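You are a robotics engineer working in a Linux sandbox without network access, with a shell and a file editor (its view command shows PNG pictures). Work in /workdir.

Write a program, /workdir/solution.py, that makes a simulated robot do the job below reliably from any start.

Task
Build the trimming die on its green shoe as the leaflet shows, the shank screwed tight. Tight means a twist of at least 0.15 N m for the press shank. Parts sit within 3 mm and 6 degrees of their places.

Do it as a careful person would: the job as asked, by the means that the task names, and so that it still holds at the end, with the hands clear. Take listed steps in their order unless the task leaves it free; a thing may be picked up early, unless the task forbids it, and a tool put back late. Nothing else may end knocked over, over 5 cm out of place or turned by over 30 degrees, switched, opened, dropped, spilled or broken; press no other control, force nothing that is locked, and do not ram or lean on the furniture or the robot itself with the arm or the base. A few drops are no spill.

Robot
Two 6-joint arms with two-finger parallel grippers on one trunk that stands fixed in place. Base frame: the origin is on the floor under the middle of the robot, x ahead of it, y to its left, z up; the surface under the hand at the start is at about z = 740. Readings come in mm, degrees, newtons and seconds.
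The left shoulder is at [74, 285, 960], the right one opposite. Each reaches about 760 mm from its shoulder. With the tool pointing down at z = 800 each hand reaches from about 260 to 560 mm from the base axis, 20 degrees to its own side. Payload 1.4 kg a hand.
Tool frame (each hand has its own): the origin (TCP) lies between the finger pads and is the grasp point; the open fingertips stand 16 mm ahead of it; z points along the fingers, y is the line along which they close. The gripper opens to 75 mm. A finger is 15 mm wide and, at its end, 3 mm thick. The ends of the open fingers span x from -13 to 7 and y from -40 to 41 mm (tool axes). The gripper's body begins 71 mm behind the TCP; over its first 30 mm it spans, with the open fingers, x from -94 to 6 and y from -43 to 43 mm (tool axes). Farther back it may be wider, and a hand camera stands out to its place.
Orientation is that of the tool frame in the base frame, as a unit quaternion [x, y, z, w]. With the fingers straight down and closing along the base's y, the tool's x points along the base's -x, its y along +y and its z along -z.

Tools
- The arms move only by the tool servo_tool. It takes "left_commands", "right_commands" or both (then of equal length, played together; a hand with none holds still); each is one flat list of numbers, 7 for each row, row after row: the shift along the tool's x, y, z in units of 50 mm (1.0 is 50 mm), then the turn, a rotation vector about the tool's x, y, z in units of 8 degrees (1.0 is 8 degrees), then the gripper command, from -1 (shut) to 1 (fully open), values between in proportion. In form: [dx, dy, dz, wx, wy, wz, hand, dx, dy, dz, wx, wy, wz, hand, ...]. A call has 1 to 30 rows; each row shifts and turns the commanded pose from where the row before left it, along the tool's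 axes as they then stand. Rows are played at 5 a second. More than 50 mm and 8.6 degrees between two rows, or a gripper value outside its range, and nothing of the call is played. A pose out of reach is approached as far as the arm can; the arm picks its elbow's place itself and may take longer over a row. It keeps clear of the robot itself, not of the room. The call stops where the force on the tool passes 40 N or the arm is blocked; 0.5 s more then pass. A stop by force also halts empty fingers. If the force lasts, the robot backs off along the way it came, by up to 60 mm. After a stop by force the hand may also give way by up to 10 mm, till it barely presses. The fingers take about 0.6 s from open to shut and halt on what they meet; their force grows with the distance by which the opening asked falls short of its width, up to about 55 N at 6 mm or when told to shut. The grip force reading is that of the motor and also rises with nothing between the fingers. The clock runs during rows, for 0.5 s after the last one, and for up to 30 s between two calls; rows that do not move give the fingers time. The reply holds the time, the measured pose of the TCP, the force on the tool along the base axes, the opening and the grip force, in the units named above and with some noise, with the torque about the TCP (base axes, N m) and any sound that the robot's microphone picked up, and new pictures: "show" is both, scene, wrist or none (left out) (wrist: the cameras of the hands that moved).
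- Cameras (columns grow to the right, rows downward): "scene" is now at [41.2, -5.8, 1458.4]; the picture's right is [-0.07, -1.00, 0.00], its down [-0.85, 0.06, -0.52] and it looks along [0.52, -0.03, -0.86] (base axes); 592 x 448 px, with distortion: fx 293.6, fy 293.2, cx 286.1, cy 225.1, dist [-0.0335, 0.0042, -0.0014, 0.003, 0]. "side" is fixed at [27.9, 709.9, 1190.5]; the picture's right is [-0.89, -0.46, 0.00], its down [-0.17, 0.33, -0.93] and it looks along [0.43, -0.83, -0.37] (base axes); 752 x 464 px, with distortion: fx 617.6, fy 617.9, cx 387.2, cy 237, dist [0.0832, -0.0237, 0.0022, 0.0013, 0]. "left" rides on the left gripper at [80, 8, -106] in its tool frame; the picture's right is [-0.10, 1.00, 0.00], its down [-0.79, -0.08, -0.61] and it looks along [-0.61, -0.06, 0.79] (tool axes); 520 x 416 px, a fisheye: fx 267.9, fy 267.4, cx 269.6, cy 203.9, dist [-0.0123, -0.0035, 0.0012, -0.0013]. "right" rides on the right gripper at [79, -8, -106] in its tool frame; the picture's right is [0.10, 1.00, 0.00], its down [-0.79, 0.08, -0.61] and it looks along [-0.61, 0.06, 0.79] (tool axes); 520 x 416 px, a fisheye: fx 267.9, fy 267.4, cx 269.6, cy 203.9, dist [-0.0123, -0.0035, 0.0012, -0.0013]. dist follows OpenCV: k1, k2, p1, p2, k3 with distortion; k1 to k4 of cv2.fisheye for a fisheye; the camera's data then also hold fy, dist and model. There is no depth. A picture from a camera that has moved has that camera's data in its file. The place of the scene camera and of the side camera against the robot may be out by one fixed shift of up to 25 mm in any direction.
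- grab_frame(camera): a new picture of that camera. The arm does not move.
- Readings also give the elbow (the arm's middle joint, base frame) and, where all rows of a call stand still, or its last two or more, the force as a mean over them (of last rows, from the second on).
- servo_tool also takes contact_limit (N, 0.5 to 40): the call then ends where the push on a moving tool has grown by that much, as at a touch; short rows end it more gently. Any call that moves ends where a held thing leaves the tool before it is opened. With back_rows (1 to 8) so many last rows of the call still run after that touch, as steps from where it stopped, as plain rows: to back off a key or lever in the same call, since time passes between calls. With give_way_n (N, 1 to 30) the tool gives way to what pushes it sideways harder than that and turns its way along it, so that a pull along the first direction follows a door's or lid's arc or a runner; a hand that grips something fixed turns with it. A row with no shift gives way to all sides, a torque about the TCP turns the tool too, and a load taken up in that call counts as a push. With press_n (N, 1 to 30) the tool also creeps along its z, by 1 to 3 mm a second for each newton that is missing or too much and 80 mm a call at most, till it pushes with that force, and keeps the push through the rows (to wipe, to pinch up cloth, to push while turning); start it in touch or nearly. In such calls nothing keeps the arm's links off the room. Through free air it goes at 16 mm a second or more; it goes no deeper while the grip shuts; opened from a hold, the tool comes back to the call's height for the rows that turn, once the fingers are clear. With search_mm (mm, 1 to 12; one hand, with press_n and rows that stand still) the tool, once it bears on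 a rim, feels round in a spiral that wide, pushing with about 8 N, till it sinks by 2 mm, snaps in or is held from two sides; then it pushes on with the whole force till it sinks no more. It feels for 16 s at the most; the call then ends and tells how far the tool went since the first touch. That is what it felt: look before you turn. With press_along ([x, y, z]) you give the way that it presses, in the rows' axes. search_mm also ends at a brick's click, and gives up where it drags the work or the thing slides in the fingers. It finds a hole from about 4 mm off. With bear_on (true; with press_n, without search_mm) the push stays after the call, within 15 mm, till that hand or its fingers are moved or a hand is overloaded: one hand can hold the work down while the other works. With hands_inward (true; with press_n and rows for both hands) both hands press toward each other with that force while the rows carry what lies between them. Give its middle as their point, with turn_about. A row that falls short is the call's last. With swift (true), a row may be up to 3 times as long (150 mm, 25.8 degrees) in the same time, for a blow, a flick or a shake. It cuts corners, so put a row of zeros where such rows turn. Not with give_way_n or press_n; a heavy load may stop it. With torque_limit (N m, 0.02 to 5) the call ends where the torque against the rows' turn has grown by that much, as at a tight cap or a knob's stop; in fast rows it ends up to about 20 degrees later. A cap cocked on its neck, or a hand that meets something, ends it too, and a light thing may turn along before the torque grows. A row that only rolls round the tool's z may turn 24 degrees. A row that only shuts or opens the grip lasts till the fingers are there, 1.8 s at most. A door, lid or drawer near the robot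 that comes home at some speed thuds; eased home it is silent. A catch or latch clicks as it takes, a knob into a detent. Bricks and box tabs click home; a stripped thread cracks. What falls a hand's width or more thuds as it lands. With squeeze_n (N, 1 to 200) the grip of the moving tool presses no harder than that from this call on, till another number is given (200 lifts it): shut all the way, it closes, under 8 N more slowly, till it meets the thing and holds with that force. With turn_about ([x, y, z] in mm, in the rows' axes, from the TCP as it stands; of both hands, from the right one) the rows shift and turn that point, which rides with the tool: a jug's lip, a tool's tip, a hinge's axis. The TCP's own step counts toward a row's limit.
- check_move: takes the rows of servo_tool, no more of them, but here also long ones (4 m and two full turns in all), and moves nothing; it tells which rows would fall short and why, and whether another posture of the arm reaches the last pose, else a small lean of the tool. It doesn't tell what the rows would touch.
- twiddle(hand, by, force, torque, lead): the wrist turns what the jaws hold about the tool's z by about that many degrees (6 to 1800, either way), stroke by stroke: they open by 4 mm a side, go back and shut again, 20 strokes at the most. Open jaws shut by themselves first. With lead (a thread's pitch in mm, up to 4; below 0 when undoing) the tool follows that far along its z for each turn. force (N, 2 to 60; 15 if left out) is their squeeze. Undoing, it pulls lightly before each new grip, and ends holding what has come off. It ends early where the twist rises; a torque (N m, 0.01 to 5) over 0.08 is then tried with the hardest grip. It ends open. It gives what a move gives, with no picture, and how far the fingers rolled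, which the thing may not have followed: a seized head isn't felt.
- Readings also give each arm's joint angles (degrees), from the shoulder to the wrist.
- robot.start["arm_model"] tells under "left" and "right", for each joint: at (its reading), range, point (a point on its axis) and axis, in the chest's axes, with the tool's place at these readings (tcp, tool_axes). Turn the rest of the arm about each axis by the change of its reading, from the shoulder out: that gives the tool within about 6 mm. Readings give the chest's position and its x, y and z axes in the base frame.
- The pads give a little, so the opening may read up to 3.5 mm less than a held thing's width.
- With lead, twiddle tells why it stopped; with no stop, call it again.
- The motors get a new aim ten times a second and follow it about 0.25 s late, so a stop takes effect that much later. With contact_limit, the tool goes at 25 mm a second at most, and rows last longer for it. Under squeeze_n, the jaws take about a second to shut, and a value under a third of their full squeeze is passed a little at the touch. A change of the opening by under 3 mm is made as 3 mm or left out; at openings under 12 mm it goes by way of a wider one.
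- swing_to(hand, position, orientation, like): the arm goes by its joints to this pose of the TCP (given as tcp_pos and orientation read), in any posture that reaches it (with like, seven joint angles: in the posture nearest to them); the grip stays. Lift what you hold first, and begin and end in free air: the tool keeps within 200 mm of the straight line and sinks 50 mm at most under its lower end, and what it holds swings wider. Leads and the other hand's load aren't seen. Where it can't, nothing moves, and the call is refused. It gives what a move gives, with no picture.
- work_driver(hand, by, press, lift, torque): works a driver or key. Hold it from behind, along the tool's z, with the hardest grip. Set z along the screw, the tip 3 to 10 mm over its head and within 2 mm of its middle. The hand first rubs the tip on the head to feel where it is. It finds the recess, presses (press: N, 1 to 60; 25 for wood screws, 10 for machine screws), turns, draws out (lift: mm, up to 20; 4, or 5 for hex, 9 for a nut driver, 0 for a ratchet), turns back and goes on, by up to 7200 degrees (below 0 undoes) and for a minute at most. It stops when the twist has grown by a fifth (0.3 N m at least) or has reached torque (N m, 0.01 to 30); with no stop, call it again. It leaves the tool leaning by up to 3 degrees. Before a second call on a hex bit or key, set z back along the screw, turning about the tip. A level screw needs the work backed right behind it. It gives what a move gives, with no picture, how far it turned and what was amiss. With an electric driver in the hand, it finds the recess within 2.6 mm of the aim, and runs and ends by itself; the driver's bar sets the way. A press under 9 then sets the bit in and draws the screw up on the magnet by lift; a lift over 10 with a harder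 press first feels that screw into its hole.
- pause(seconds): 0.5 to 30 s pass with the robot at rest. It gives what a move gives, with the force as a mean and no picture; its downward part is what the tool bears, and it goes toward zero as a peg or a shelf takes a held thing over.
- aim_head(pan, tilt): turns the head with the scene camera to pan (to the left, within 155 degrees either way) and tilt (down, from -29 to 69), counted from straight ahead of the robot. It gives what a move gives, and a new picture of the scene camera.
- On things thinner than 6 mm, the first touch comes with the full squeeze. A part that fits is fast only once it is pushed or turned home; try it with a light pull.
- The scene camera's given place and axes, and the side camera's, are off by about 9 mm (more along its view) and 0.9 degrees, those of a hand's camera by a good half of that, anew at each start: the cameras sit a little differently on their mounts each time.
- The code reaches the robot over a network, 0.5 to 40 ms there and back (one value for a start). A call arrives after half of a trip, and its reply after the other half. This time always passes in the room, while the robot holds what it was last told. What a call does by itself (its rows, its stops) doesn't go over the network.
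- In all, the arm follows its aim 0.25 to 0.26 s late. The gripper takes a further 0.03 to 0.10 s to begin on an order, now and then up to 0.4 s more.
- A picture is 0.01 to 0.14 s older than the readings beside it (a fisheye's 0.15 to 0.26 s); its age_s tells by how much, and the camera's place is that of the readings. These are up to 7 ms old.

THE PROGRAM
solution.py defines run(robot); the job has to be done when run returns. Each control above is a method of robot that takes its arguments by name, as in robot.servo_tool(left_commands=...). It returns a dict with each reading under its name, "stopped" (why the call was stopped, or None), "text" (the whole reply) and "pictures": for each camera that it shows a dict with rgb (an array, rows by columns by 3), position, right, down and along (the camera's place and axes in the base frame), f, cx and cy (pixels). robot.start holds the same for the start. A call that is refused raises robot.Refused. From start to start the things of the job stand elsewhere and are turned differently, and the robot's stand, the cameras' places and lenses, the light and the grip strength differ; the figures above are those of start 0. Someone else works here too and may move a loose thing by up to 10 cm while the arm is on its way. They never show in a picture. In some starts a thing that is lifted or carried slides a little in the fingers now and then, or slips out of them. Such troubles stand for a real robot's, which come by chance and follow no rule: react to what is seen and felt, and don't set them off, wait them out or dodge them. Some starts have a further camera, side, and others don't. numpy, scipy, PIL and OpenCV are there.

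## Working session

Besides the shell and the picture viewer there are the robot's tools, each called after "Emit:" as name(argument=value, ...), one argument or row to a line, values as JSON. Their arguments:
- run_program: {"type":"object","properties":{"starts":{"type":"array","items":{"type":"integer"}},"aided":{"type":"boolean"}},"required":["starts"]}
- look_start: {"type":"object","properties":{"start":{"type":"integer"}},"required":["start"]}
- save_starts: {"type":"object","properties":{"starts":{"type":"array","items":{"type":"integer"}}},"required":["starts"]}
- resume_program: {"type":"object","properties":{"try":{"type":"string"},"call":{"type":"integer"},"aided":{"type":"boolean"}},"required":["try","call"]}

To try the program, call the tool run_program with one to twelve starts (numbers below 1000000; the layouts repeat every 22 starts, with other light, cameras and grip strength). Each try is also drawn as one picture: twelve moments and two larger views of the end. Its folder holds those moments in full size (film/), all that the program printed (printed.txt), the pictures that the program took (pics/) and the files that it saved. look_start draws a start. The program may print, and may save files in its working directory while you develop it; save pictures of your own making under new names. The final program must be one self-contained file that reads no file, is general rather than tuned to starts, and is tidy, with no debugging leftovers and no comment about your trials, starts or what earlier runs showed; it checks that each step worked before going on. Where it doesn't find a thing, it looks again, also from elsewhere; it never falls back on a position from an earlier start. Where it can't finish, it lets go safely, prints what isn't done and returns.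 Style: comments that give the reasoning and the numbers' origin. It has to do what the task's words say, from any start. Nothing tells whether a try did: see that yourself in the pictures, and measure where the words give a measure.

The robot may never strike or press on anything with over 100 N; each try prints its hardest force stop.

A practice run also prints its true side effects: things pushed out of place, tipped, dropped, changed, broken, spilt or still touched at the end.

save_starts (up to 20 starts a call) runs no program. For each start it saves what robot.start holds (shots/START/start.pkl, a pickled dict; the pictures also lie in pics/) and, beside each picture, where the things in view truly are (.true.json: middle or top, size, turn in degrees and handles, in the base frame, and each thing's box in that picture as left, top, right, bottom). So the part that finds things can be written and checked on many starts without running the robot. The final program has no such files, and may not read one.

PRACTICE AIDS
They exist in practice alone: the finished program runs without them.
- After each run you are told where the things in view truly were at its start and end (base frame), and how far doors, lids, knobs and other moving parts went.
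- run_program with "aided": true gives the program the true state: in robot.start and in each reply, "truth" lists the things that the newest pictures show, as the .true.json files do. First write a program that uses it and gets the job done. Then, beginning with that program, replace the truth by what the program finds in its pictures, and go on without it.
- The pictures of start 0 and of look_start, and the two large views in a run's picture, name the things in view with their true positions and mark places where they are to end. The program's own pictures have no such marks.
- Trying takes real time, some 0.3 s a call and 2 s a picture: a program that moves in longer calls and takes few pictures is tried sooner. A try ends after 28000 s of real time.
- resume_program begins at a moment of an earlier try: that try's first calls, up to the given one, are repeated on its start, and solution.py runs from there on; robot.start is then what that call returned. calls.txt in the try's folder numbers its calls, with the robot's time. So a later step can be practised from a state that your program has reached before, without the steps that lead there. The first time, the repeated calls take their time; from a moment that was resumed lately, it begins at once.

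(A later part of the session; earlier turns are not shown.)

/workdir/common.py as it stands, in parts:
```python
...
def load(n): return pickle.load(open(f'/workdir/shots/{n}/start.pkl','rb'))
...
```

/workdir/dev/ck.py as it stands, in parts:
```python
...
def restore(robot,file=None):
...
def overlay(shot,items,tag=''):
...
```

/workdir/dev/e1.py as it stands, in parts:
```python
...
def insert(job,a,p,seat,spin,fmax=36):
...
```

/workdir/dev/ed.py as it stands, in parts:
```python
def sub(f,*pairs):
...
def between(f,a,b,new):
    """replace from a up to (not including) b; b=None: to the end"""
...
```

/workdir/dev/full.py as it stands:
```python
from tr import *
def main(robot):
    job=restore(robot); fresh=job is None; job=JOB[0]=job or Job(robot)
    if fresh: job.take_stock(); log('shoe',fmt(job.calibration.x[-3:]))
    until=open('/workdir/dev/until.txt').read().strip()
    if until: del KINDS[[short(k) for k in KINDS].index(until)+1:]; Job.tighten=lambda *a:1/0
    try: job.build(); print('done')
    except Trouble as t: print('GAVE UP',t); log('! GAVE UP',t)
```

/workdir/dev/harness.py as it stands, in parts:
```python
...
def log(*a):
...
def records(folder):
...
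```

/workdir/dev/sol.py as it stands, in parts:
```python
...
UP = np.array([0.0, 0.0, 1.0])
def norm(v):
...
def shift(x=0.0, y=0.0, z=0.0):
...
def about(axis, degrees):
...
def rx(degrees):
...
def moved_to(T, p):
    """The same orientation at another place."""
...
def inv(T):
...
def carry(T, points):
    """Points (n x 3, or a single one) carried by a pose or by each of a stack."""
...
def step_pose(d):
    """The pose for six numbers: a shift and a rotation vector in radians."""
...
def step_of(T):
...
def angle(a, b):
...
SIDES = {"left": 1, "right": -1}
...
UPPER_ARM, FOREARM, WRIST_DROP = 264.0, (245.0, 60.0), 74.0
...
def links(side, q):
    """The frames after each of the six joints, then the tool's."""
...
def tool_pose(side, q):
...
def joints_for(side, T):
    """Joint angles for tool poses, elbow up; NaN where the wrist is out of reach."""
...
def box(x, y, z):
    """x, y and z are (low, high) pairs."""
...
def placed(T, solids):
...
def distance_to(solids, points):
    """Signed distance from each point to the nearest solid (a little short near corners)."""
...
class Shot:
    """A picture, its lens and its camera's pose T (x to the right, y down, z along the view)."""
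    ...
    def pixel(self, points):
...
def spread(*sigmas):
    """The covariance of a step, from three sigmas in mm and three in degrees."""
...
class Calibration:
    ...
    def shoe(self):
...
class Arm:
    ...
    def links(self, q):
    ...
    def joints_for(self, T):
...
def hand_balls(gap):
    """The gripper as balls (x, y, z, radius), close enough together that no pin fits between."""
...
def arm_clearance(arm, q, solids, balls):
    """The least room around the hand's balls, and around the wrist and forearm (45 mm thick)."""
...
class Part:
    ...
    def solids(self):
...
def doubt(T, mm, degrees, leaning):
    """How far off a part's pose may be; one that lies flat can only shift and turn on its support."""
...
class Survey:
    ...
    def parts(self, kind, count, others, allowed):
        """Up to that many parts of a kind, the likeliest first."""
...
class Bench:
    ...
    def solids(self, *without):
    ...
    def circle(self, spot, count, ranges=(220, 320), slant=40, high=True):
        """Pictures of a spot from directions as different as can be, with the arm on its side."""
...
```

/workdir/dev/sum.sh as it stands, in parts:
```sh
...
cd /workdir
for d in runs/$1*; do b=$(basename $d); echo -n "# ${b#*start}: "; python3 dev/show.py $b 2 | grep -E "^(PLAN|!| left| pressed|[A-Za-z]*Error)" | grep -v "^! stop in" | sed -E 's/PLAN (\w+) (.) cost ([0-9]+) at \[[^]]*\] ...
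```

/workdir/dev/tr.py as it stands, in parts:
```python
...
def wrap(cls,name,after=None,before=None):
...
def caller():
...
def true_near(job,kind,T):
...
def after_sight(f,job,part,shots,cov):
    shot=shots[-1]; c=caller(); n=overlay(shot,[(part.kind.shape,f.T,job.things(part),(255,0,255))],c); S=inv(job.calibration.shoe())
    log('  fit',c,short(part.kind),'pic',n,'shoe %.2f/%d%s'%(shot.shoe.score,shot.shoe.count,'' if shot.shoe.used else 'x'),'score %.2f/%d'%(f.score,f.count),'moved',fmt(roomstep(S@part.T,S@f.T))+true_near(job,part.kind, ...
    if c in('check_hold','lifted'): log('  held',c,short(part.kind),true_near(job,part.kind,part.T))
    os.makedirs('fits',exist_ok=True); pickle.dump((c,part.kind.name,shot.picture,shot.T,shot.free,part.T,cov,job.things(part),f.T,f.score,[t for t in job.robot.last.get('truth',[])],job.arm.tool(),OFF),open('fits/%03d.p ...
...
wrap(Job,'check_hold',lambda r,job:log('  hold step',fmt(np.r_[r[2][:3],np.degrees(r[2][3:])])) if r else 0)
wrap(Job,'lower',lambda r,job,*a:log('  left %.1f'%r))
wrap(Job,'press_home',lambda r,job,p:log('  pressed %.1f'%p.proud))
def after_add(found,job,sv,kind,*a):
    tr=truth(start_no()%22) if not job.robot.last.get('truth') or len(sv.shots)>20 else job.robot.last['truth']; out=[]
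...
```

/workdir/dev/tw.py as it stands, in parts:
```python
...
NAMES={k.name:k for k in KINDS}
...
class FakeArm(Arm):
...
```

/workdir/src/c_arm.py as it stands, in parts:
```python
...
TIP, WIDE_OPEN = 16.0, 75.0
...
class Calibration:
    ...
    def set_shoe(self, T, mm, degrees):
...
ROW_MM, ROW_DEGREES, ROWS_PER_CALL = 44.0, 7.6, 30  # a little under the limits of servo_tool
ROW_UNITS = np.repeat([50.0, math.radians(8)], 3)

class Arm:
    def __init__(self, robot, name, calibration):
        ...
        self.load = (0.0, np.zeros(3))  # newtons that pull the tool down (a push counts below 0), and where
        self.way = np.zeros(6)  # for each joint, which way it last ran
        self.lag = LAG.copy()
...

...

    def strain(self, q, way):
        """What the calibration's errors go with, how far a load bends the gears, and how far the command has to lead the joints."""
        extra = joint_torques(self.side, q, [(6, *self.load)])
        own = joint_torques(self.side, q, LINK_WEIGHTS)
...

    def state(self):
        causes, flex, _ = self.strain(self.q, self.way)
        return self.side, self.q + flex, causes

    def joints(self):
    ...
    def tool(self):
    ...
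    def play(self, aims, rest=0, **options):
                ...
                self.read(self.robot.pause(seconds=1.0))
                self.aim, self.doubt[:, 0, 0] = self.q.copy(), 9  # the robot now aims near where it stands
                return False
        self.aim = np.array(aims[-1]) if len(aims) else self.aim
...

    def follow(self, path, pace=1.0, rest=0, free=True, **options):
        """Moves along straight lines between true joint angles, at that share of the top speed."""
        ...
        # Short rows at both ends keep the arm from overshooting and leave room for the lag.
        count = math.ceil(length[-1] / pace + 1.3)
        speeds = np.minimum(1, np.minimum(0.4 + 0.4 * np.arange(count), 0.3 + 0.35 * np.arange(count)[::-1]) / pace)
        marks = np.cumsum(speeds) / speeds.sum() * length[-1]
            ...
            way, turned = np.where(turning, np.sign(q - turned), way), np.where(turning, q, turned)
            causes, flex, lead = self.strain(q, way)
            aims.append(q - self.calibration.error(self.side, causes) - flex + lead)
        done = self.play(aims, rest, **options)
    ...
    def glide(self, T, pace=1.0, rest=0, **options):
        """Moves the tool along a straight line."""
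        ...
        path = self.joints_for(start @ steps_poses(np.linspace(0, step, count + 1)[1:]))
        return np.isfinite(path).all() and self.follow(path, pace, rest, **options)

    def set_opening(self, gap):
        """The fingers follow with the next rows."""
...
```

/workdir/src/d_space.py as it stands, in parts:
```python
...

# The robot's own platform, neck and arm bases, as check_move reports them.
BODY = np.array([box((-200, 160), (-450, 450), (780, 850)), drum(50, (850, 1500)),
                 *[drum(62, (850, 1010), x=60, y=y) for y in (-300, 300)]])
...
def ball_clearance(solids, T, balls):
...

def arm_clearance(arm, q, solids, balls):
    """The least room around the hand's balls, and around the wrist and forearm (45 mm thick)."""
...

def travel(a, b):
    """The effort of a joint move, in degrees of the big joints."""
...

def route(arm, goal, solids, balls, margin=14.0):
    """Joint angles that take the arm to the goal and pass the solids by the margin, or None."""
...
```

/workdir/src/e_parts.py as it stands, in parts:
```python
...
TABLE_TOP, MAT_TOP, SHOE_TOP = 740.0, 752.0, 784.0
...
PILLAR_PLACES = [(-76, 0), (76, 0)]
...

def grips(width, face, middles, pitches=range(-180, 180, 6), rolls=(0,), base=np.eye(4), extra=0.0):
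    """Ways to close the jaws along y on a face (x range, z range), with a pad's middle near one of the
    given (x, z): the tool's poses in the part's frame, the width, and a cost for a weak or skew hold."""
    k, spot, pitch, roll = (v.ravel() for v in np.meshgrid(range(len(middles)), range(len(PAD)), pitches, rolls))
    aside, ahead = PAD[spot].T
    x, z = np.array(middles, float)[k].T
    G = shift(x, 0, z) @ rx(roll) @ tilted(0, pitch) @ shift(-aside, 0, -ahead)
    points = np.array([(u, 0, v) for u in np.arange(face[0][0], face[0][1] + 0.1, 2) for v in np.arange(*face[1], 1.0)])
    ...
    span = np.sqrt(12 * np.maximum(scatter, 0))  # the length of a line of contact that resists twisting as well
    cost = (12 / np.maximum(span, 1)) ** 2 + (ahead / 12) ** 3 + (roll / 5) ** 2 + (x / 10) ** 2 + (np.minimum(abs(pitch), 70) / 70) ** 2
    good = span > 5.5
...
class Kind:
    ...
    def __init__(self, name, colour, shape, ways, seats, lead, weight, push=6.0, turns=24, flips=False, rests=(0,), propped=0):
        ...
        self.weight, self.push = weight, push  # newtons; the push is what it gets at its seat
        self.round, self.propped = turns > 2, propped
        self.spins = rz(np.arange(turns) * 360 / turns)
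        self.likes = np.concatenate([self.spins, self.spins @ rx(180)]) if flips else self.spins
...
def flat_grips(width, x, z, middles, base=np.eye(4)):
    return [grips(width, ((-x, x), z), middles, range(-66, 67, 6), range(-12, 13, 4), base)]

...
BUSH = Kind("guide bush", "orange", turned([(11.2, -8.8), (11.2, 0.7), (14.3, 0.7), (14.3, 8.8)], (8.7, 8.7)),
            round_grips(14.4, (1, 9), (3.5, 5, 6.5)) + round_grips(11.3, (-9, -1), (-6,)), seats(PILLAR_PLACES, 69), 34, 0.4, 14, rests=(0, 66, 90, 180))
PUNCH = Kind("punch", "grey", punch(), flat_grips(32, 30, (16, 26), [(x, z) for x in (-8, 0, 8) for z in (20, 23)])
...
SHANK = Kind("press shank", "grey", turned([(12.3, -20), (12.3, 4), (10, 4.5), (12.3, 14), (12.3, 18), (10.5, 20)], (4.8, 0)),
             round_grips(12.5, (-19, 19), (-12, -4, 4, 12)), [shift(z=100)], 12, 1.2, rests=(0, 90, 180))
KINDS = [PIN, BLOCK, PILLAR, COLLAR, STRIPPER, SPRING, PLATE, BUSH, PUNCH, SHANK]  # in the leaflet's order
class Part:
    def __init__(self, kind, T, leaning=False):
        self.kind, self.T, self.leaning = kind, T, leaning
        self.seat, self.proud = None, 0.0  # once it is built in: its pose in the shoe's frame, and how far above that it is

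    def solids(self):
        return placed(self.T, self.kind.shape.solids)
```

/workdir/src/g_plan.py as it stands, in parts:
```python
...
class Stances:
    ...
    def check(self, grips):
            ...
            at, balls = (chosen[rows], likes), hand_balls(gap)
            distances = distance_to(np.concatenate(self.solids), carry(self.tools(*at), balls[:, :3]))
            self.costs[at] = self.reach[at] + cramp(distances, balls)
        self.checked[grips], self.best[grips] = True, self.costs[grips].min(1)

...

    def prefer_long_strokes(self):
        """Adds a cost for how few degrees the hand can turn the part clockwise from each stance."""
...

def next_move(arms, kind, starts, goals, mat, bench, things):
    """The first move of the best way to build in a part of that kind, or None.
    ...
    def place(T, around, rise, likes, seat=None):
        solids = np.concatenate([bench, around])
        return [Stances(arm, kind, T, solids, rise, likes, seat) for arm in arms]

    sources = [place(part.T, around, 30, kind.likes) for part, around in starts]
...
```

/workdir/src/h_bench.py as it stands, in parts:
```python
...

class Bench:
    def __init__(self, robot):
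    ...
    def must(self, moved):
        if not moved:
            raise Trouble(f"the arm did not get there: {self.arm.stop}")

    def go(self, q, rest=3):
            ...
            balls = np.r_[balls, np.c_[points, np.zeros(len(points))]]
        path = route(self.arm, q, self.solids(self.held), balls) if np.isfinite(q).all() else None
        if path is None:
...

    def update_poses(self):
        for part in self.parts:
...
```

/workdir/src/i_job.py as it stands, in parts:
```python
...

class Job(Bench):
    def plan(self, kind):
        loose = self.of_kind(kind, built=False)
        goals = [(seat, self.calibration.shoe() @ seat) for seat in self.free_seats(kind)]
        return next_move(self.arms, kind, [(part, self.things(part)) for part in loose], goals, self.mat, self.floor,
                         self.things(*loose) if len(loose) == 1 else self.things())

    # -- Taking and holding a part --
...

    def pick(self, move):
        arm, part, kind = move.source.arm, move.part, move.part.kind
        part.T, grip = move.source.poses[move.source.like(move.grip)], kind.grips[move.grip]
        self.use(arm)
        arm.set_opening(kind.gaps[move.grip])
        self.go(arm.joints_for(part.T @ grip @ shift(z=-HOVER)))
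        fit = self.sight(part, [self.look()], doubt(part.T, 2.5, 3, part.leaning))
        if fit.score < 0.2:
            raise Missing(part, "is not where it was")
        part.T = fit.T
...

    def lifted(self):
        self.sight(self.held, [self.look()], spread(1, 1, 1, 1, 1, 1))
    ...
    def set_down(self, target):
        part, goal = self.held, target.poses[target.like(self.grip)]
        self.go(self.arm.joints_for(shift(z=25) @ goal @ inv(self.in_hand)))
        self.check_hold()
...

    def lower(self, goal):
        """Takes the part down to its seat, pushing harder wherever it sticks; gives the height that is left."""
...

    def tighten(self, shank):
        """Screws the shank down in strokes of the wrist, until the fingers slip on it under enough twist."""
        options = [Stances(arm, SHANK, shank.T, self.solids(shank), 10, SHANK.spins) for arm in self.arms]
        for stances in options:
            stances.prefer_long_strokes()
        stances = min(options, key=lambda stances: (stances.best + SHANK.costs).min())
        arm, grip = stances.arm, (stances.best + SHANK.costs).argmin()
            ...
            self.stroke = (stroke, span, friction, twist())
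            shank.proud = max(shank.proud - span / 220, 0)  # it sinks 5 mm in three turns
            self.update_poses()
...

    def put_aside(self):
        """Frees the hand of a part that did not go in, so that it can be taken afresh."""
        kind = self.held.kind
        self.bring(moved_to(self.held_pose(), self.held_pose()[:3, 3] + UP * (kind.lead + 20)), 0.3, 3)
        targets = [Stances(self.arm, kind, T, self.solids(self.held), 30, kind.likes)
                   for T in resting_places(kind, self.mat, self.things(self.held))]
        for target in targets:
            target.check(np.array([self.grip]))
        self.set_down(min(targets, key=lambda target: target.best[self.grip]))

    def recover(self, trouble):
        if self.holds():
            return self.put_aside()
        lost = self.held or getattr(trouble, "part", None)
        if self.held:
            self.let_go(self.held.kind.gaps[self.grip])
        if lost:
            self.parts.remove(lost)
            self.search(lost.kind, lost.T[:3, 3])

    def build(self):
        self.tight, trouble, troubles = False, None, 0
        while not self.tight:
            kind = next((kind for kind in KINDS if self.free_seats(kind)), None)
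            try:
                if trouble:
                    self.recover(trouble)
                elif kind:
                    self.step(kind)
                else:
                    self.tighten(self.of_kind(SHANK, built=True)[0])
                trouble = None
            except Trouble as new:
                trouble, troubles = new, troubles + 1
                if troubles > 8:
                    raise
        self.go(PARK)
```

```bash
cd /workdir && cat > tmp/t.py <<'EOF'
import sys; sys.path.insert(0,'/workdir/dev')
from ck import *
for f,a,rng in (('029_start1','right',range(533,542)),('029_start7','left',range(445,454))):
    L=records('/workdir/runs/'+f)
    for n in rng:
        name,k,r=L[n]
        if name=='grab_frame': continue
        extra=[l for l in r['text'].split('\n') if not l.startswith(('clock','left_','right_','chest','head','truth','{','[',' '))]
        print(n,name,{x[:5]:len(b)//7 for x,b in k.items() if 'comm' in x}, r.get(a+'_joint angles'), r['clock'], str(extra)[:200])
EOF
python3 tmp/t.py; grep -E "^   (53[4-7]) " runs/029_start1/log.txt | cut -c1-130;  grep -E "^   (44[5-9]) " runs/029_start7/log.txt | cut -c1-130
```

```text
533 servo_tool {'right': 7} [-9.2, 21.4, 0.0, 118.0, 37.1, 74.3, -89.2] 925.1 ["right joints allow a turn about the tool's z of: [220.0, -20.0]"]
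535 servo_tool {'right': 13} [21.9, 50.4, 0.0, 87.7, 63.8, 120.3, -52.2] 928.4 ["right joints allow a turn about the tool's z of: [180.0, -60.0]"]
537 servo_tool {'right': 5} [21.4, 50.0, 0.0, 89.9, 59.1, 121.2, -53.7] 930.0 ["right joints allow a turn about the tool's z of: [180.0, -60.0]", 'the right forearm leant on something, up to 13 N']
538 servo_tool {'right': 10} [18.4, 50.9, 0.0, 93.2, 54.3, 124.0, -55.6] 932.5 ["right joints allow a turn about the tool's z of: [180.0, -60.0]", 'the right forearm leant on something, up to 16 N']
539 servo_tool {'right': 5} [18.5, 51.1, 0.0, 93.8, 54.6, 124.1, -55.9] 934.3 ["right joints allow a turn about the tool's z of: [180.0, -60.0]"]
540 servo_tool {'right': 6} [18.1, 52.7, 0.0, 94.5, 55.1, 123.4, -56.0] 936.0 ["right joints allow a turn about the tool's z of: [180.0, -60.0]"]
541 servo_tool {'right': 7} [21.1, 52.5, 0.0, 88.7, 64.9, 119.8, -52.6] 937.9 ["right joints allow a turn about the tool's z of: [180.0, -60.0]"]
446 servo_tool {'right': 19} [-60.1, 4.6, 0.0, 80.5, 76.8, 90.7, -0.3] 795.7 ["right joints allow a turn about the tool's z of: [120.0, -120.0]"]
447 servo_tool {'left_': 16} [-0.9, 47.1, 0.0, 73.9, 54.7, 109.0, 88.5] 799.5 ["left joints allow a turn about the tool's z of: [210.0, -20.0]"]
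449 servo_tool {'left_': 5} [-2.5, 47.5, 0.0, 79.2, 49.5, 109.0, 87.0] 801.1 ["left joints allow a turn about the tool's z of: [210.0, -30.0]"]
450 servo_tool {'left_': 7} [-2.8, 47.9, 0.0, 80.2, 47.6, 109.0, 86.1] 803.1 ["left joints allow a turn about the tool's z of: [210.0, -30.0]"]
451 servo_tool {'left_': 5} [-3.0, 48.0, 0.0, 80.1, 47.4, 109.1, 85.8] 805.0 ["left joints allow a turn about the tool's z of: [210.0, -30.0]"]
452 servo_tool {'left_': 6} [-3.3, 49.0, 0.0, 80.1, 44.2, 109.0, 85.6] 806.8 ["left joints allow a turn about the tool's z of: [210.0, -30.0]"]
453 servo_tool {'left_': 7} [-1.4, 45.9, 0.0, 78.3, 50.0, 109.3, 87.4] 808.7 ["left joints allow a turn about the tool's z of: [210.0, -20.0]"]
   535 r go at [-249.1 125.4 24.8] miss [1.0 -0.2 0.5 -0.2 -0.1 0.2] load 0 F [0 1 2] gap 37.4 
   537 r pick at [-251.4 119.9 16.1] miss [11.8 -10.0 9.8 -2.4 -0.8 1.2] load 0 F [0 3 3] gap 37.4 
   446 r go at [-641.8 276.1 280.9] miss [-0.6 -2.1 -1.2 -0.3 -0.1 0.0] load 0 F [-0 2 -3] gap 38.8 
   447 l go at [242.2 -50.5 34.5] miss [-1.3 -5.9 0.4 -0.5 0.2 0.2] load 0 F [-5 -0 0] gap 58.2 
   449 l pick at [251.6 -39.1 9.4] miss [0.6 5.7 -2.9 0.8 0.1 -0.2] load 0 F [-0 -1 2] gap 58.2 
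```

```bash
cd /workdir && cat > dev/notes.py <<'EOF'
"""notes.py RUN: unusual lines in the replies"""
import sys; sys.path.insert(0,'/workdir/dev')
import pickle,glob,re
for d in sorted(glob.glob('/workdir/runs/'+sys.argv[1]+'*')):
    f=open(d+'/log.pkl','rb'); n=-1; out=[]
    while True:
        try: name,k,r=pickle.load(f)
        except Exception: break
        n+=1
        if n==0: continue
        for l in r.get('text','').split('\n'):
            if l and not l.startswith(('clock','left_','right_','chest','head','truth','{','[',' ','picture')) and 'joints allow' not in l and name!='grab_frame' and name!='aim_head': out.append('%d %s'%(n,l[:int(sys.argv[2]) if len(sys.argv)>2 else 70]))
    if out: print(d.split('/')[-1],' | '.join(out[:12]))
EOF
python3 dev/notes.py 029; python3 dev/notes.py 030; python3 dev/notes.py 028
cat > tmp/t.py <<'EOF'
import sys; sys.path.insert(0,'/workdir/dev')
from ck import *
job=restore(None,glob.glob('/workdir/runs/029_start1/ck/534*')[0])
q=np.delete([21.4, 50.0, 0.0, 89.9, 59.1, 121.2, -53.7],2); F=links(-1,q)
print(np.array([f[:3,3] for f in F]).round(), job.calibration.shoe()[:3,3])
for nm,s in (('floor',job.floor),('leaflet',job.leaflet),('holders',job.holders),*[(p.kind.name,p.solids()) for p in job.parts]):
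    c=arm_clearance(job.arms[1],q,s,hand_balls(37))
    if c.min()<45: print(nm,c)
EOF
python3 tmp/t.py
```

```text
029_start1 537 the right forearm leant on something, up to 13 N | 538 the right forearm leant on something, up to 16 N
029_start11 233 stops so far: 1, the hardest at 40 N | 233 stopped in row 2 (left hand): the force on the tool passed its limit a | 234 stops so far: 1, the hardest at 40 N
029_start12 261 stops so far: 1, the hardest at 106 N | 261 stopped in row 3 (right hand): the force on the tool passed its limit  | 262 stops so far: 1, the hardest at 106 N | 263 stops so far: 1, the hardest at 106 N | 264 stops so far: 1, the hardest at 106 N | 266 stops so far: 1, the hardest at 106 N | 267 stops so far: 1, the hardest at 106 N | 268 stops so far: 1, the hardest at 106 N | 269 stops so far: 1, the hardest at 106 N | 271 stops so far: 1, the hardest at 106 N | 273 stops so far: 1, the hardest at 106 N | 274 stops so far: 1, the hardest at 106 N
029_start13 163 stops so far: 1, the hardest at 40 N | 163 stopped in row 5 (right hand): the force on the tool passed its limit  | 164 stops so far: 1, the hardest at 40 N | 165 stops so far: 1, the hardest at 40 N | 167 stops so far: 1, the hardest at 40 N | 168 stops so far: 1, the hardest at 40 N | 169 stops so far: 1, the hardest at 40 N | 170 stops so far: 1, the hardest at 40 N | 172 stops so far: 1, the hardest at 40 N | 174 stops so far: 1, the hardest at 40 N | 175 stops so far: 1, the hardest at 40 N | 176 stops so far: 1, the hardest at 40 N
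029_start14 185 stops so far: 1, the hardest at 40 N | 185 stopped in row 4 (right hand): the force on the tool passed its limit  | 186 stops so far: 1, the hardest at 40 N | 187 stops so far: 1, the hardest at 40 N | 188 stops so far: 1, the hardest at 40 N | 190 stops so far: 1, the hardest at 40 N | 191 stops so far: 1, the hardest at 40 N | 192 stops so far: 1, the hardest at 40 N | 193 stops so far: 1, the hardest at 40 N | 195 stops so far: 1, the hardest at 40 N | 197 stops so far: 1, the hardest at 40 N | 198 stops so far: 1, the hardest at 40 N
029_start7 369 stopped in row 17 (left hand): the held thing left the tool; the comma | 577 left hand out of reach, approached as far as the arm can: row 15 (row  | 579 left hand out of reach, approached as far as the arm can: row 1 (row 1 | 581 left hand out of reach, approached as far as the arm can: row 1 (row 1 | 583 left hand out of reach, approached as far as the arm can: row 1 (row 1 | 585 left hand out of reach, approached as far as the arm can: row 1 (row 1 | 587 left hand out of reach, approached as far as the arm can: row 1 (row 1 | 589 left hand out of reach, approached as far as the arm can: row 1 (row 1
030_start14 139 stopped in row 5 (right hand): the held thing left the tool; the comma
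[[  60. -300.  960.]
 [  79. -293.  960.]
 [ 267. -219. 1130.]
 [ 457. -145.  981.]
 [ 434. -153.  911.]
 [ 434. -153.  911.]
 [ 416. -286.  802.]] [526.07 -34.91 784.  ]
floor 39.39349424164871
holders 24.995274229307434
punch plate 30.07958984375
stripper plate 34.185791015625
press shank 12.297180765086207
```

```bash
cd /workdir && cat > tmp/t.py <<'EOF'
import sys; sys.path.insert(0,'/workdir/dev')
from ck import *
ims=[]
for n in (0,):
    st=pickle.load(open('shots/%d/start.pkl'%n,'rb'))
    for cam in('side','scene'):
        sh=Shot(st['pictures'][cam]); im=cv2.resize(np.ascontiguousarray((255*(sh.rgb[:,:,::-1]/255.)**.55).astype(np.uint8)),None,fx=2,fy=2,interpolation=cv2.INTER_CUBIC)
        for name,side in SIDES.items():
            q=np.delete(st[name+'_joint angles'],2); F=links(side,q)
            pts=[(F[3][:3,3],45),(F[4][:3,3],45),(carry(F[3],(60,0,-74)),35)]
            for p,r in pts:
                u=sh.pixel(p); rr=r*sh.focus[0]/((inv(sh.T)@np.r_[p,1])[2]); cv2.circle(im,tuple(np.round(2*u).astype(int)),int(2*rr),(0,0,255),1)
        if cam=='side': ims.append(im[200:800,300:1200])
cv2.imwrite('tmp/a.png',ims[0])
EOF
python3 tmp/t.py
```

```text
(no output)
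```

View /workdir/tmp/a.png

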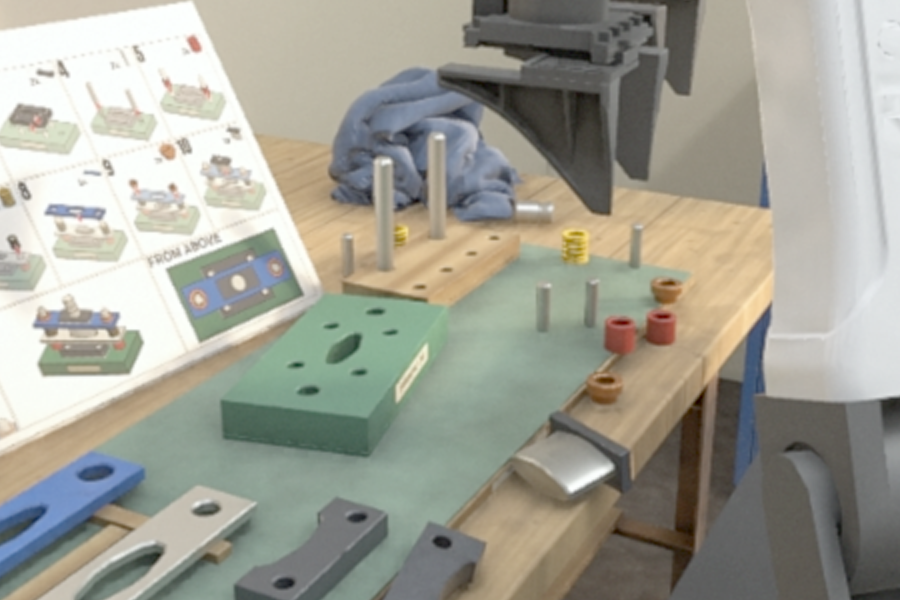

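```bash
cd /workdir && cat > tmp/t.py <<'EOF'
import sys; sys.path.insert(0,'/workdir/dev')
from ck import *
ims=[]
for n in (0,):
    st=pickle.load(open('shots/%d/start.pkl'%n,'rb'))
    sh=Shot(st['pictures']['scene']); im=cv2.resize(np.ascontiguousarray((255*(sh.rgb[:,:,::-1]/255.)**.5).astype(np.uint8)),None,fx=3,fy=3,interpolation=cv2.INTER_CUBIC)
    for name,side in SIDES.items():
        q=np.delete(st[name+'_joint angles'],2); F=links(side,q)
        pts=[(F[3][:3,3],45,(0,0,255)),(F[4][:3,3],36,(0,255,255)),(carry(F[3],(70,0,-74)),35,(255,0,255)),(carry(F[3],(70,0,0)),35,(255,255,0))]
        for p,r,c in pts:
            u=sh.pixel(p); rr=r*sh.focus[0]/((inv(sh.T)@np.r_[p,1])[2]); cv2.circle(im,tuple(np.round(3*u).astype(int)),int(3*rr),c,1)
cv2.imwrite('tmp/a.png',im[200:700,550:1450])
EOF
python3 tmp/t.py; ls runs/029_start1/film | head -20
```

```text
00_0s.png
01_36s.png
02_78s.png
03_121s.png
04_203s.png
05_284s.png
06_435s.png
07_604s.png
08_794s.png
09_930s.png
10_1088s.png
11_1224s.png
```

View /workdir/tmp/a.png

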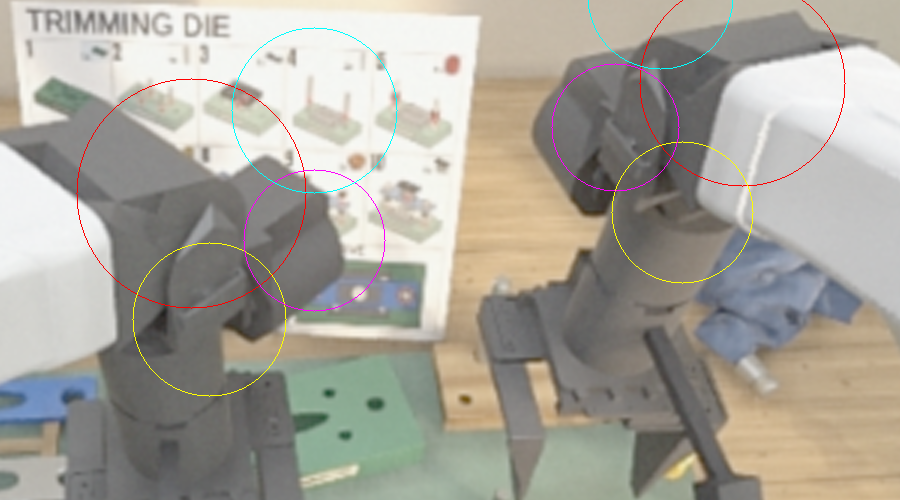

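```bash
cd /workdir && cat > tmp/t.py <<'EOF'
import sys; sys.path.insert(0,'/workdir/dev')
from ck import *
for f in sorted(glob.glob('/workdir/runs/029_start7/ck/*'))[::2][:11]:
    job=restore(None,f); print(f[-14:-10],job.arms[0].lag,job.arms[1].lag)
L=records('/workdir/runs/029_start7')
job=restore(None,glob.glob('/workdir/runs/029_start7/ck/445*')[0]); a=job.arms[0]; T=tool_pose(1,a.aim); print(a.aim,a.q)
for n in range(446,454):
    name,k,r=L[n]
    if 'left_commands' in k:
        for row in np.reshape(k['left_commands'],(-1,7)): T=T@step_pose(row[:6]*ROW_UNITS)
        print(n,'cmd-read',joints_for(1,T)-np.delete(r['left_joint angles'],2),np.delete(r['left_joint angles'],2))
EOF
python3 tmp/t.py
```

```text
/074 [0.28 0.18 0.17 0.24 0.46 0.47] [0.28 0.14 0.3  0.43 0.41 0.42]
/134 [0.28 0.2  0.1  0.24 0.48 0.5 ] [0.28 0.14 0.3  0.43 0.41 0.42]
/215 [0.28 0.2  0.1  0.24 0.48 0.5 ] [0.26 0.18 0.27 0.53 0.46 0.51]
/256 [0.25 0.29 0.12 0.25 0.51 0.49] [0.26 0.18 0.27 0.53 0.46 0.51]
/316 [0.25 0.29 0.12 0.25 0.51 0.49] [0.2  0.19 0.22 0.38 0.44 0.41]
/360 [0.25 0.29 0.12 0.25 0.51 0.49] [0.27 0.17 0.09 0.37 0.41 0.48]
/403 [0.25 0.29 0.21 0.3  0.41 0.47] [0.27 0.17 0.09 0.37 0.41 0.48]
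/445 [0.26 0.28 0.25 0.44 0.39 0.48] [0.25 0.21 0.17 0.39 0.34 0.43]
/483 [0.28 0.27 0.21 0.4  0.48 0.46] [0.25 0.21 0.17 0.39 0.34 0.43]
/555 [0.27 0.19 0.12 0.39 0.41 0.46] [0.26 0.26 0.23 0.45 0.42 0.53]
578_ [0.29 0.3  0.22 0.38 0.41 0.48] [0.26 0.26 0.23 0.45 0.42 0.53]
[-60.06   4.75  79.67  77.22  90.9   -0.7 ] [-60.03   4.6   80.48  76.79  90.71  -0.29]
447 cmd-read [ 0.18  0.05  1.17 -0.71  0.66  0.18] [ -0.9  47.1  73.9  54.7 109.   88.5]
449 cmd-read [-0.18  0.53  1.12 -0.49  0.75 -0.4 ] [ -2.5  47.5  79.2  49.5 109.   87. ]
450 cmd-read [-0.65  2.3   0.8  -2.27  0.75 -0.19] [ -2.8  47.9  80.2  47.6 109.   86.1]
451 cmd-read [-0.45  2.2   0.9  -2.07  0.65  0.11] [ -3.   48.   80.1  47.4 109.1  85.8]
452 cmd-read [-0.15  1.25  1.48  0.98  0.77 -0.33] [ -3.3  49.   80.1  44.2 109.   85.6]
453 cmd-read [ 0.3  -1.19  0.21  0.21  0.4   0.43] [ -1.4  45.9  78.3  50.  109.3  87.4]
```

```bash
cd /workdir && cat > tmp/ed2.py <<'EOF'
import sys; sys.path.insert(0,'dev')
from ed import *
A='src/c_arm.py'
sub(A,("""        self.way = np.zeros(6)  # for each""","""        self.borne = 0.0  # those of them that the command allows for so far
        self.way = np.zeros(6)  # for each"""),
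("""    def strain(self, q, way):""","""    def strain(self, q, way, newtons):"""),
("[(6, *self.load)]","[(6, newtons, self.load[1])]"),
("self.strain(self.q, self.way)","self.strain(self.q, self.way, self.borne)"),
("""        count = math.ceil(length[-1] / pace + 1.3)
""","""        count = math.ceil(max(length[-1] / pace + 1.3, abs(self.load[0] - self.borne) / ROW_NEWTONS))
"""),
("""            causes, flex, lead = self.strain(q, way)
""","""            self.borne += np.clip(self.load[0] - self.borne, -ROW_NEWTONS, ROW_NEWTONS)
            causes, flex, lead = self.strain(q, way, self.borne)
"""),
("ROW_UNITS =","ROW_NEWTONS = 3.0  # a push that grows faster throws the joints through their play with a knock\nROW_UNITS ="),
("""                self.aim, self.doubt[:, 0, 0] = self.q.copy(), 9  # the robot now aims near where it stands
""","""                self.aim, self.borne, self.doubt[:, 0, 0] = self.q.copy(), 0.0, 9  # the robot now aims near where it stands
"""),
("""    def set_opening(self""","""    def reach(self, T, pace, tolerance=2.0):
        \"\"\"Glides to a pose in free air, and puts right a miss across the fingers.\"\"\"
        for _ in range(4):
            if not self.glide(T, pace, 2):
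                return False
            if norm(carry(inv(T), self.tool()[:3, 3])[:2]) < tolerance:
                break
            miss = 0.6 * np.clip(self.joints_for(T) - self.joints(), -1, 1)
            self.aim -= miss
            self.doubt[:, 0, 0] += miss ** 2
        return True

    def set_opening(self"""),
("""        return np.isfinite(path).all() and self.follow(path, pace, rest, **options)""",
"""        self.stop = "out of reach"
        return np.isfinite(path).all() and self.follow(path, pace, rest, **options)"""))
D='src/d_space.py'
sub(D,("# The robot's own platform, neck and arm bases, as check_move reports them.","# The robot's own platform, neck and arm bases, with the room that check_move wants around them."),
("box((-200, 160), (-450, 450), (780, 850))","box((-200, 172), (-462, 462), (768, 862))"))
between(D,'def arm_clearance(','def travel(','''def limb_clearance(F, solids):
    """The least room around the forearm, the wrist and the motor that stands out ahead of it (all 90 mm thick)."""
    wrist, elbow = F[3][..., :3, 3], F[2][..., :3, 3]
    limb = [F[4][..., :3, 3], carry(F[3], (60, 0, -WRIST_DROP)), wrist, 0.7 * wrist + 0.3 * elbow, 0.4 * wrist + 0.6 * elbow]
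    return distance_to(solids, np.stack(limb, -2)).min(-1) - 45


def arm_clearance(arm, q, solids, balls):
    F = arm.links(q)
    return np.minimum(ball_clearance(solids, F[6], balls), limb_clearance(F, solids))


''')
sub(D,("def route(arm, goal, solids, balls, margin=14.0):","def route(arm, goal, solids, balls, margin):"))
G='src/g_plan.py'
between(G,'            distances = distance_to(np.concatenate(self.solids)','        self.checked[grips], self.best','''            tools, around = self.tools(*at), self.solids[0]
            costs = self.reach[at] + cramp(distance_to(np.concatenate(self.solids), carry(tools, balls[:, :3])), balls)
            for back in (0, HOVER):
                fits = np.isfinite(costs)
                F = self.arm.links(self.arm.joints_for(tools[fits] @ shift(z=-back)))
                costs[fits] += np.where((limb_clearance(F, around) > 8) & (ball_clearance(around, F[6], balls[-22:]) > 3), 0, np.inf)
            self.costs[at] = costs
''')
sub(G,("""    def prefer_long_strokes(self):""","""    def shun(self, failed):
        \"\"\"Adds a cost for holding the hand much as in a try that failed.\"\"\"
        at = np.nonzero(np.isfinite(self.costs))
        for T in failed:
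            cost = 4 * np.exp(-((self.tools(*at) - T)[:, :3, :3] ** 2).sum((1, 2)) / 0.4)
            self.reach[at] += cost
            self.costs[at] += cost
        self.best = self.costs.min(1)

    def prefer_long_strokes(self):"""),
("def next_move(arms, kind, starts, goals, mat, bench, things):","def next_move(arms, kind, starts, goals, mat, bench, things, failed):"),
("""        return [Stances(arm, kind, T, solids, rise, likes, seat) for arm in arms]
""","""        options = [Stances(arm, kind, T, solids, rise, likes, seat) for arm in arms]
        for stances in options:
            stances.shun([tool for tool in failed if norm((tool - T)[:3, 3]) < 150])
        return options
"""))
E='src/e_parts.py'
sub(E,("pitches=range(-180, 180, 6), rolls=(0,), base","pitches=range(-180, 180, 6), base"),
("k, spot, pitch, roll = (v.ravel() for v in np.meshgrid(range(len(middles)), range(len(PAD)), pitches, rolls))","k, spot, pitch = (v.ravel() for v in np.meshgrid(range(len(middles)), range(len(PAD)), pitches))"),
("shift(x, 0, z) @ rx(roll) @ tilted","shift(x, 0, z) @ tilted"),(" + (roll / 5) ** 2",""),("a weak or skew hold","a weak or slanting hold"),
("range(-66, 67, 6), range(-12, 13, 4), base)","range(-66, 67, 6), base)"),
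("seats(PILLAR_PLACES, 69), 34, 0.4, 14,","seats(PILLAR_PLACES, 70), 33, 0.4, 27,"),
("[shift(z=100)], 12, 1.2","[shift(z=105)], 7, 1.2"),
("        self.round, self.propped = turns > 2, propped\n","        self.round, self.tight, self.propped = turns > 2, push > 20, propped\n"),
("and how far above that it is\n","and how far above that it is\n        self.pushes = 0  # how often it was taken again to be pushed home\n"))
H='src/h_bench.py'
between(H,'        path = route(self.arm, q','    def update_poses','''        for margin in (14, 8, 4) if np.isfinite(q).all() else ():
            path = route(self.arm, q, self.solids(self.held), balls, margin)
            if path:
                return self.must(self.arm.follow(path, 0.7 if self.held else 1.0, rest))
        raise Trouble("no clear way for the arm")

''')
J='src/i_job.py'
sub(J,("if len(loose) == 1 else self.things())","if len(loose) == 1 else self.things(), self.failed)"))
between(J,'    def pick(self, move):','    def lifted(self):','''    def approach(self, stances, grip, part):
        """Opens the hand and brings it near a part; gives the part's pose as that grip sees it."""
        T = stances.poses[stances.like(grip)]
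        self.use(stances.arm)
        self.arm.set_opening(part.kind.gaps[grip])
        self.tried = T @ part.kind.grips[grip]
        self.go(self.arm.joints_for(self.tried @ shift(z=-HOVER)))
        return T

    def grasp(self, part, grip, tool):
        """Takes the open fingers to a tool pose and shuts them on the part."""
        arm, kind = self.arm, part.kind
        for _ in range(2):
            self.must(arm.reach(tool @ shift(z=-22), 0.5) and arm.glide(tool, 0.15, 2, free=False))
            if (inv(tool) @ arm.tool())[2, 3] > -4.5:  # or else a finger has landed on something
                break
        if not self.shut_on(kind.widths[grip]):
            self.let_go(kind.gaps[grip])
            raise Missing(part, "is not between the fingers")
        # The jaws centre and square what they close on; in their own plane it stays where it stood.
        miss = step_of(inv(arm.tool()) @ tool) * (1, 0, 1, 0, 1, 0)
        self.held, self.in_hand, self.grip = part, step_pose(miss) @ inv(tool) @ part.T, grip

    def pick(self, move):
        part = move.part
        part.T = self.approach(move.source, move.grip, part)
        fit = self.sight(part, [self.look()], doubt(part.T, 2.5, 3, part.leaning))
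        if fit.score < 0.2:
            raise Missing(part, "is not where it was")
        part.T = fit.T
        self.grasp(part, move.grip, part.T @ part.kind.grips[move.grip])
        self.bring(shift(z=45) @ self.held_pose(), 0.3, 3, free=True)
        self.lifted()

''')
between(J,'    def lower(self, goal):','    def tighten(self','''    def lower(self, goal, least):
        """Takes the part down to its seat, pushing harder wherever it sticks, and lets go of it there.

        A tight part is moved by force alone, since a command far below it would also bend it sideways.
        """
        part, kind = self.held, self.held.kind
        off = lambda: (self.held_pose() - goal)[:3, 3]
        push, stride = (max(kind.weight - self.arm.load[0], 8), 3) if kind.tight else (1.0, 22)
        left, aside = off()[2], np.zeros(2)
        while True:
            self.bring(shift(*aside, max(left - stride, min(left - 1, -1))) @ goal, 0.2, push=push)
            before, left = left, off()[2]
            aside = np.clip(aside - 0.5 * off()[:2], -4, 4)
            if before - left < 1:
                if push >= (kind.push if left > 1 else least):
                    break
                push, stride = min(push + 3, kind.push), 3
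        self.bring(shift(z=max(left, 0)) @ goal, 0.1, push=1)
        if off()[2] > 6:
            raise Trouble(f"the {kind.name} is stuck above its seat")
        self.let_go(kind.gaps[self.grip])

    def build_in(self, target):
        part, kind = self.held, self.held.kind
        goal = lambda: self.calibration.shoe() @ target.seat @ kind.spins[target.like(self.grip)]
        self.tried = goal() @ inv(self.in_hand)
        self.go(raised(self.arm, shift(z=kind.lead + 8) @ self.tried, 14))
        self.check_hold()
        self.lower(shift(*self.seek(goal())) @ goal(), 0.6 * kind.push)
        part.seat, part.pushes = target.seat, 0
        self.check_seat(part)

    def push_home(self, part):
        """Takes a part that stands proud again, a little higher up, and pushes it with the whole force."""
        kind, seat = part.kind, self.calibration.shoe() @ part.seat
        part.pushes += 1
        options = [Stances(arm, kind, shift(z=2) @ seat, self.solids(part), part.proud + 5, kind.spins) for arm in self.arms]
        cost, chain = cheapest_moves(kind, [options], [], [options])
        if not chain:
            raise Trouble(f"the {kind.name} cannot be taken again")
        grip, stances, _ = chain[0]
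        spin = inv(shift(z=2) @ seat) @ self.approach(stances, grip, part)
        self.check_seat(part)
        goal = self.calibration.shoe() @ part.seat @ spin
        part.T = shift(z=part.proud) @ goal
        self.grasp(part, grip, shift(z=2) @ part.T @ kind.grips[grip])
        seat, part.seat = part.seat, None
        self.lower(goal, kind.push)
        part.seat = seat
        self.check_seat(part)

    def find_on_guide(self, part, seat, shots):
        """How well the shots show a part on the way down to a seat, and how far above the seat."""
        fits = []
        for height in np.arange(0.5, part.kind.lead, 3.5):
            part.T = self.calibration.shoe() @ seat @ shift(z=height)
            fit = self.sight(part, shots, spread(0.8, 0.8, 1.2, 1, 1, 1))
            fits.append((fit.score - 0.08 * (height > 5), (inv(self.calibration.shoe() @ seat) @ fit.T)[2, 3]))
            if height > 3 and max(fits)[0] > 0.45:
                break
        return max(fits)

    def check_seat(self, part):
        score, proud = self.find_on_guide(part, part.seat, [self.look()])
        part.proud = max(proud, 0)
        self.update_poses()
        if score < 0.2:
            raise Missing(part, "is not on its seat")

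''')
sub(J,("""        self.use(arm)
        arm.set_opening(SHANK.gaps[grip])
        self.go(arm.joints_for(tools()[0] @ shift(z=-HOVER)))
        self.look()
        self.must(arm.glide(tools()[0], 0.2, 2))
""","""        self.approach(stances, grip, shank)
        self.look()
        self.must(arm.reach(tools()[0] @ shift(z=-25), 0.5) and arm.glide(tools()[0], 0.2, 2))
"""),("shank.proud = max(shank.proud - span / 220, 0)  #","shank.proud = max(shank.proud - span / 220, -5)  #"),
("""        for stances in options:
            stances.prefer_long_strokes()""","""        for stances in options:
            stances.shun(self.failed)
            stances.prefer_long_strokes()"""),
("""        self.go(self.arm.joints_for(shift(z=25) @ goal @ inv(self.in_hand)))""","""        self.tried = goal @ inv(self.in_hand)
        self.go(self.arm.joints_for(shift(z=25) @ self.tried))"""),
("""class Job(Bench):
""","""class Job(Bench):
    def __init__(self, robot):
        super().__init__(robot)
        self.grip, self.tight = None, False
        self.tried, self.failed = None, []  # the tool pose aimed at last, and those that came to nothing for this part

"""))
between(J,'    def put_aside(self):',None,'''    def put_aside(self):
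        """Frees the hand of a part that did not go in, so that it can be taken afresh."""
        kind, T = self.held.kind, self.held_pose()
        seats = [self.calibration.shoe() @ seat for seat in kind.seats]
        free = max([T[2, 3] + 5] + [seat[2, 3] + kind.lead + 15 for seat in seats if norm((seat - T)[:2, 3]) < 15])
        for pull in (0, 8, 16, 22, 28):
            if self.held_pose()[2, 3] < free - 8:
                self.bring(moved_to(T, np.r_[T[:2, 3], free]), 0.25, 3, push=-pull)
        self.bring(moved_to(T, np.r_[T[:2, 3], free]), 0.25, 3, free=True)
        targets = [Stances(self.arm, kind, T, self.solids(self.held), 30, kind.likes)
                   for T in resting_places(kind, self.mat, self.things(self.held))]
        for target in targets:
            target.shun(self.failed)
            target.check(np.array([self.grip]))
        self.set_down(min(targets, key=lambda target: target.best[self.grip]))

    def find_again(self, part, near_shoe):
        """A part that was lost over its guide may have fallen down to its seat; otherwise it lies somewhere about."""
        kind, spot, part.seat = part.kind, part.T[:3, 3], None
        self.parts.remove(part)
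        if near_shoe:
            shots = self.circle(self.calibration.shoe()[:3, 3] + 30 * UP, 3)
            for seat in self.free_seats(kind):
                score, proud = self.find_on_guide(part, seat, shots)
                if score > 0.35:
                    part.seat, part.proud = seat, max(proud, 0)
                    self.parts.append(part)
                    return self.update_poses()
        self.search(kind, spot)

    def recover(self, trouble):
        if self.holds():
            return self.put_aside()
        lost = self.held or getattr(trouble, "part", None)
        if self.held:
            self.let_go(self.held.kind.gaps[self.grip])
        elif isinstance(trouble, Stopped):
            self.let_go(min(self.arm.gap + 6, WIDE_OPEN))
        if lost:
            self.find_again(lost, norm((lost.T - self.calibration.shoe())[:2, 3]) < 100)

    def build(self):
        """Goes on for as long as every few troubles are followed by some progress."""
        trouble, troubles, most = None, 0, 0
        while not self.tight:
            kind = next((kind for kind in KINDS if self.free_seats(kind)), None)
            built = [part for part in self.parts if part.seat is not None]
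            proud = [part for part in built if part.pushes < 2 and part.proud > (1.3 + 0.7 * part.pushes if part.kind.tight else 2.6)]
            if len(built) > most:
                troubles, most, self.failed = 0, len(built), []
            try:
                if trouble:
                    self.recover(trouble)
                elif proud:
                    self.push_home(proud[0])
                elif kind:
                    self.step(kind)
                else:
                    self.tighten(self.of_kind(SHANK, built=True)[0])
                trouble = None
            except Trouble as new:
                trouble, troubles = new, troubles + 1
                if self.tried is not None:
                    self.failed.append(self.tried)
                if troubles > 8:
                    raise
        self.go(PARK)
''')
sub(H,('''class Bench:''','''class Stopped(Trouble):
    """The arm has not got where it was sent."""


class Bench:'''),('raise Trouble(f"the arm did not get there','raise Stopped(f"the arm did not get there'))
T='dev/tr.py'
sub(T,("wrap(Job,'lower',lambda r,job,*a:log('  left %.1f'%r))\nwrap(Job,'press_home',lambda r,job,p:log('  pressed %.1f'%p.proud))\n",
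"""wrap(Job,'check_seat',lambda r,job,p:log('  left %.1f'%p.proud,true_near(job,p.kind,p.T)))
wrap(Job,'push_home',before=lambda job,p:log('! push home'))
def after_guide(r,job,part,seat,shots):
    T=job.calibration.shoe()@seat@shift(z=r[1]); n=overlay(shots[-1],[(part.kind.shape,T,job.things(part),(255,0,255))],'guide'); log('  guide pic',n,'score %.2f proud %.1f'%r)
wrap(Job,'find_on_guide',after_guide)
"""),("    shot=shots[-1]; c=caller(); n=","    shot=shots[-1]; c=caller()\n    if c=='find_on_guide': return\n    n="))
sub('dev/full.py',("Job.tighten=lambda *a:1/0","sol.Job.of_kind_=Job.of_kind; Job.tighten=lambda job,s:setattr(job,'tight',True); Job.of_kind=lambda job,k,built:[0] if k is SHANK and built else job.of_kind_(k,built)"))
EOF
python3 tmp/ed2.py; echo > dev/until.txt; python3 build.py full
sed -i 's/s\/^ left \/L\/;/s\/^ left ([-0-9.]+) +TRUE\\[\\S+ \\S+ (\\S+)\\].*\/\\1e\\2\/; s\/^ left \/\/;/' dev/sum.sh
cat > tmp/p2.py <<'EOF'
"""offline planner feasibility on detected scenes"""
import sys; sys.path[:0]=['/workdir/dev']
from tw import *; from data import *
def world(n):
    res,mat,bl=pickle.load(open('/workdir/tmp/det%d.pkl'%n,'rb')); job=Job.__new__(Job); c=job.calibration=Calibration(); c.set_shoe(DATA[n]['shoe'],1,1)
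    job.arms=[FakeArm(k) for k in SIDES]; job.mat=mat; job.leaflet=bl[1:2]; job.holders=bl[2:]; job.failed=[]; job.held=None
    job.floor=np.r_[BODY,[box((160,2000),(-2000,2000),(0,TABLE_TOP-BRUSH))],placed(shift(z=-BRUSH)@mat,MAT.solids)]
    job.parts=[Part(NAMES[k],T,l) for k,v in res.items() for T,l in v]; return job
if __name__=='__main__':
  for n in map(int,sys.argv[1:]):
    job=world(n); line='%2d'%n; t0=time.time()
    for kind in KINDS:
        for _ in range(8):
            if not job.free_seats(kind): break
            m=job.plan(kind); nm=kind.name.split()[0 if kind is STRIPPER else -1][:3]
            if m is None:
                p=job.of_kind(kind,False)[0]; line+=' !!%s%s t%.0f'%(nm,p.T[:3,3].round().astype(int).tolist(),angle(p.T[:3,2],UP)); p.seat=job.free_seats(kind)[0]
            elif m.target.seat is None: m.part.T=m.target.poses[m.target.like(m.grip)]; line+=' %s>%.0f'%(nm,m.cost)
            else:
                m.part.seat=m.target.seat
                if m.cost>19: line+=' %s%.0f'%(nm,m.cost)
            job.update_poses()
    print(line,'%.0fs'%(time.time()-t0),flush=True)
EOF
./par.sh tmp/p2.py
```

```text
1996 lines
Traceback (most recent call last):
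  File "/workdir/tmp/p2.py", line 15, in <module>
    m=job.plan(kind); nm=kind.name.split()[0 if kind is STRIPPER else -1][:3]
  File "/workdir/dev/sol.py", line 1686, in plan
    return next_move(self.arms, kind, [(part, self.things(part)) for part in loose], goals, self.mat, self.floor,
  File "/workdir/dev/sol.py", line 1435, in next_move
    cost, chain = cheapest_moves(kind, sources, [], targets)
                  ~~~~~~~~~~~~~~^^^^^^^^^^^^^^^^^^^^^^^^^^^^
  File "/workdir/dev/sol.py", line 1386, in cheapest_moves
    here, chain, sure = to_go[:first].argmin(), [], True
                        ~~~~~~~~~~~~~~~~~~~~^^
ValueError: attempt to get argmin of an empty sequence
11 4s
12 3s
13 sha>29 7s
14 blo>22 4s
15 pin>27 blo>21 sha>28 8s
16 !!pin[739, -364, 762] t1 !!blo[452, 261, 761] t0 !!str[536, 190, 764] t0 !!pla[626, 190, 765] t0 !!bus[663, -101, 761] t1 10s
17 pin>42 pin20 sha>29 7s
18 pin>39 pin20 5s
19 pla>23 bus>35 11s
20 !!pin[599, -299, 748] t90 5s
21 pin>41 pin20 spr>21 7s
```

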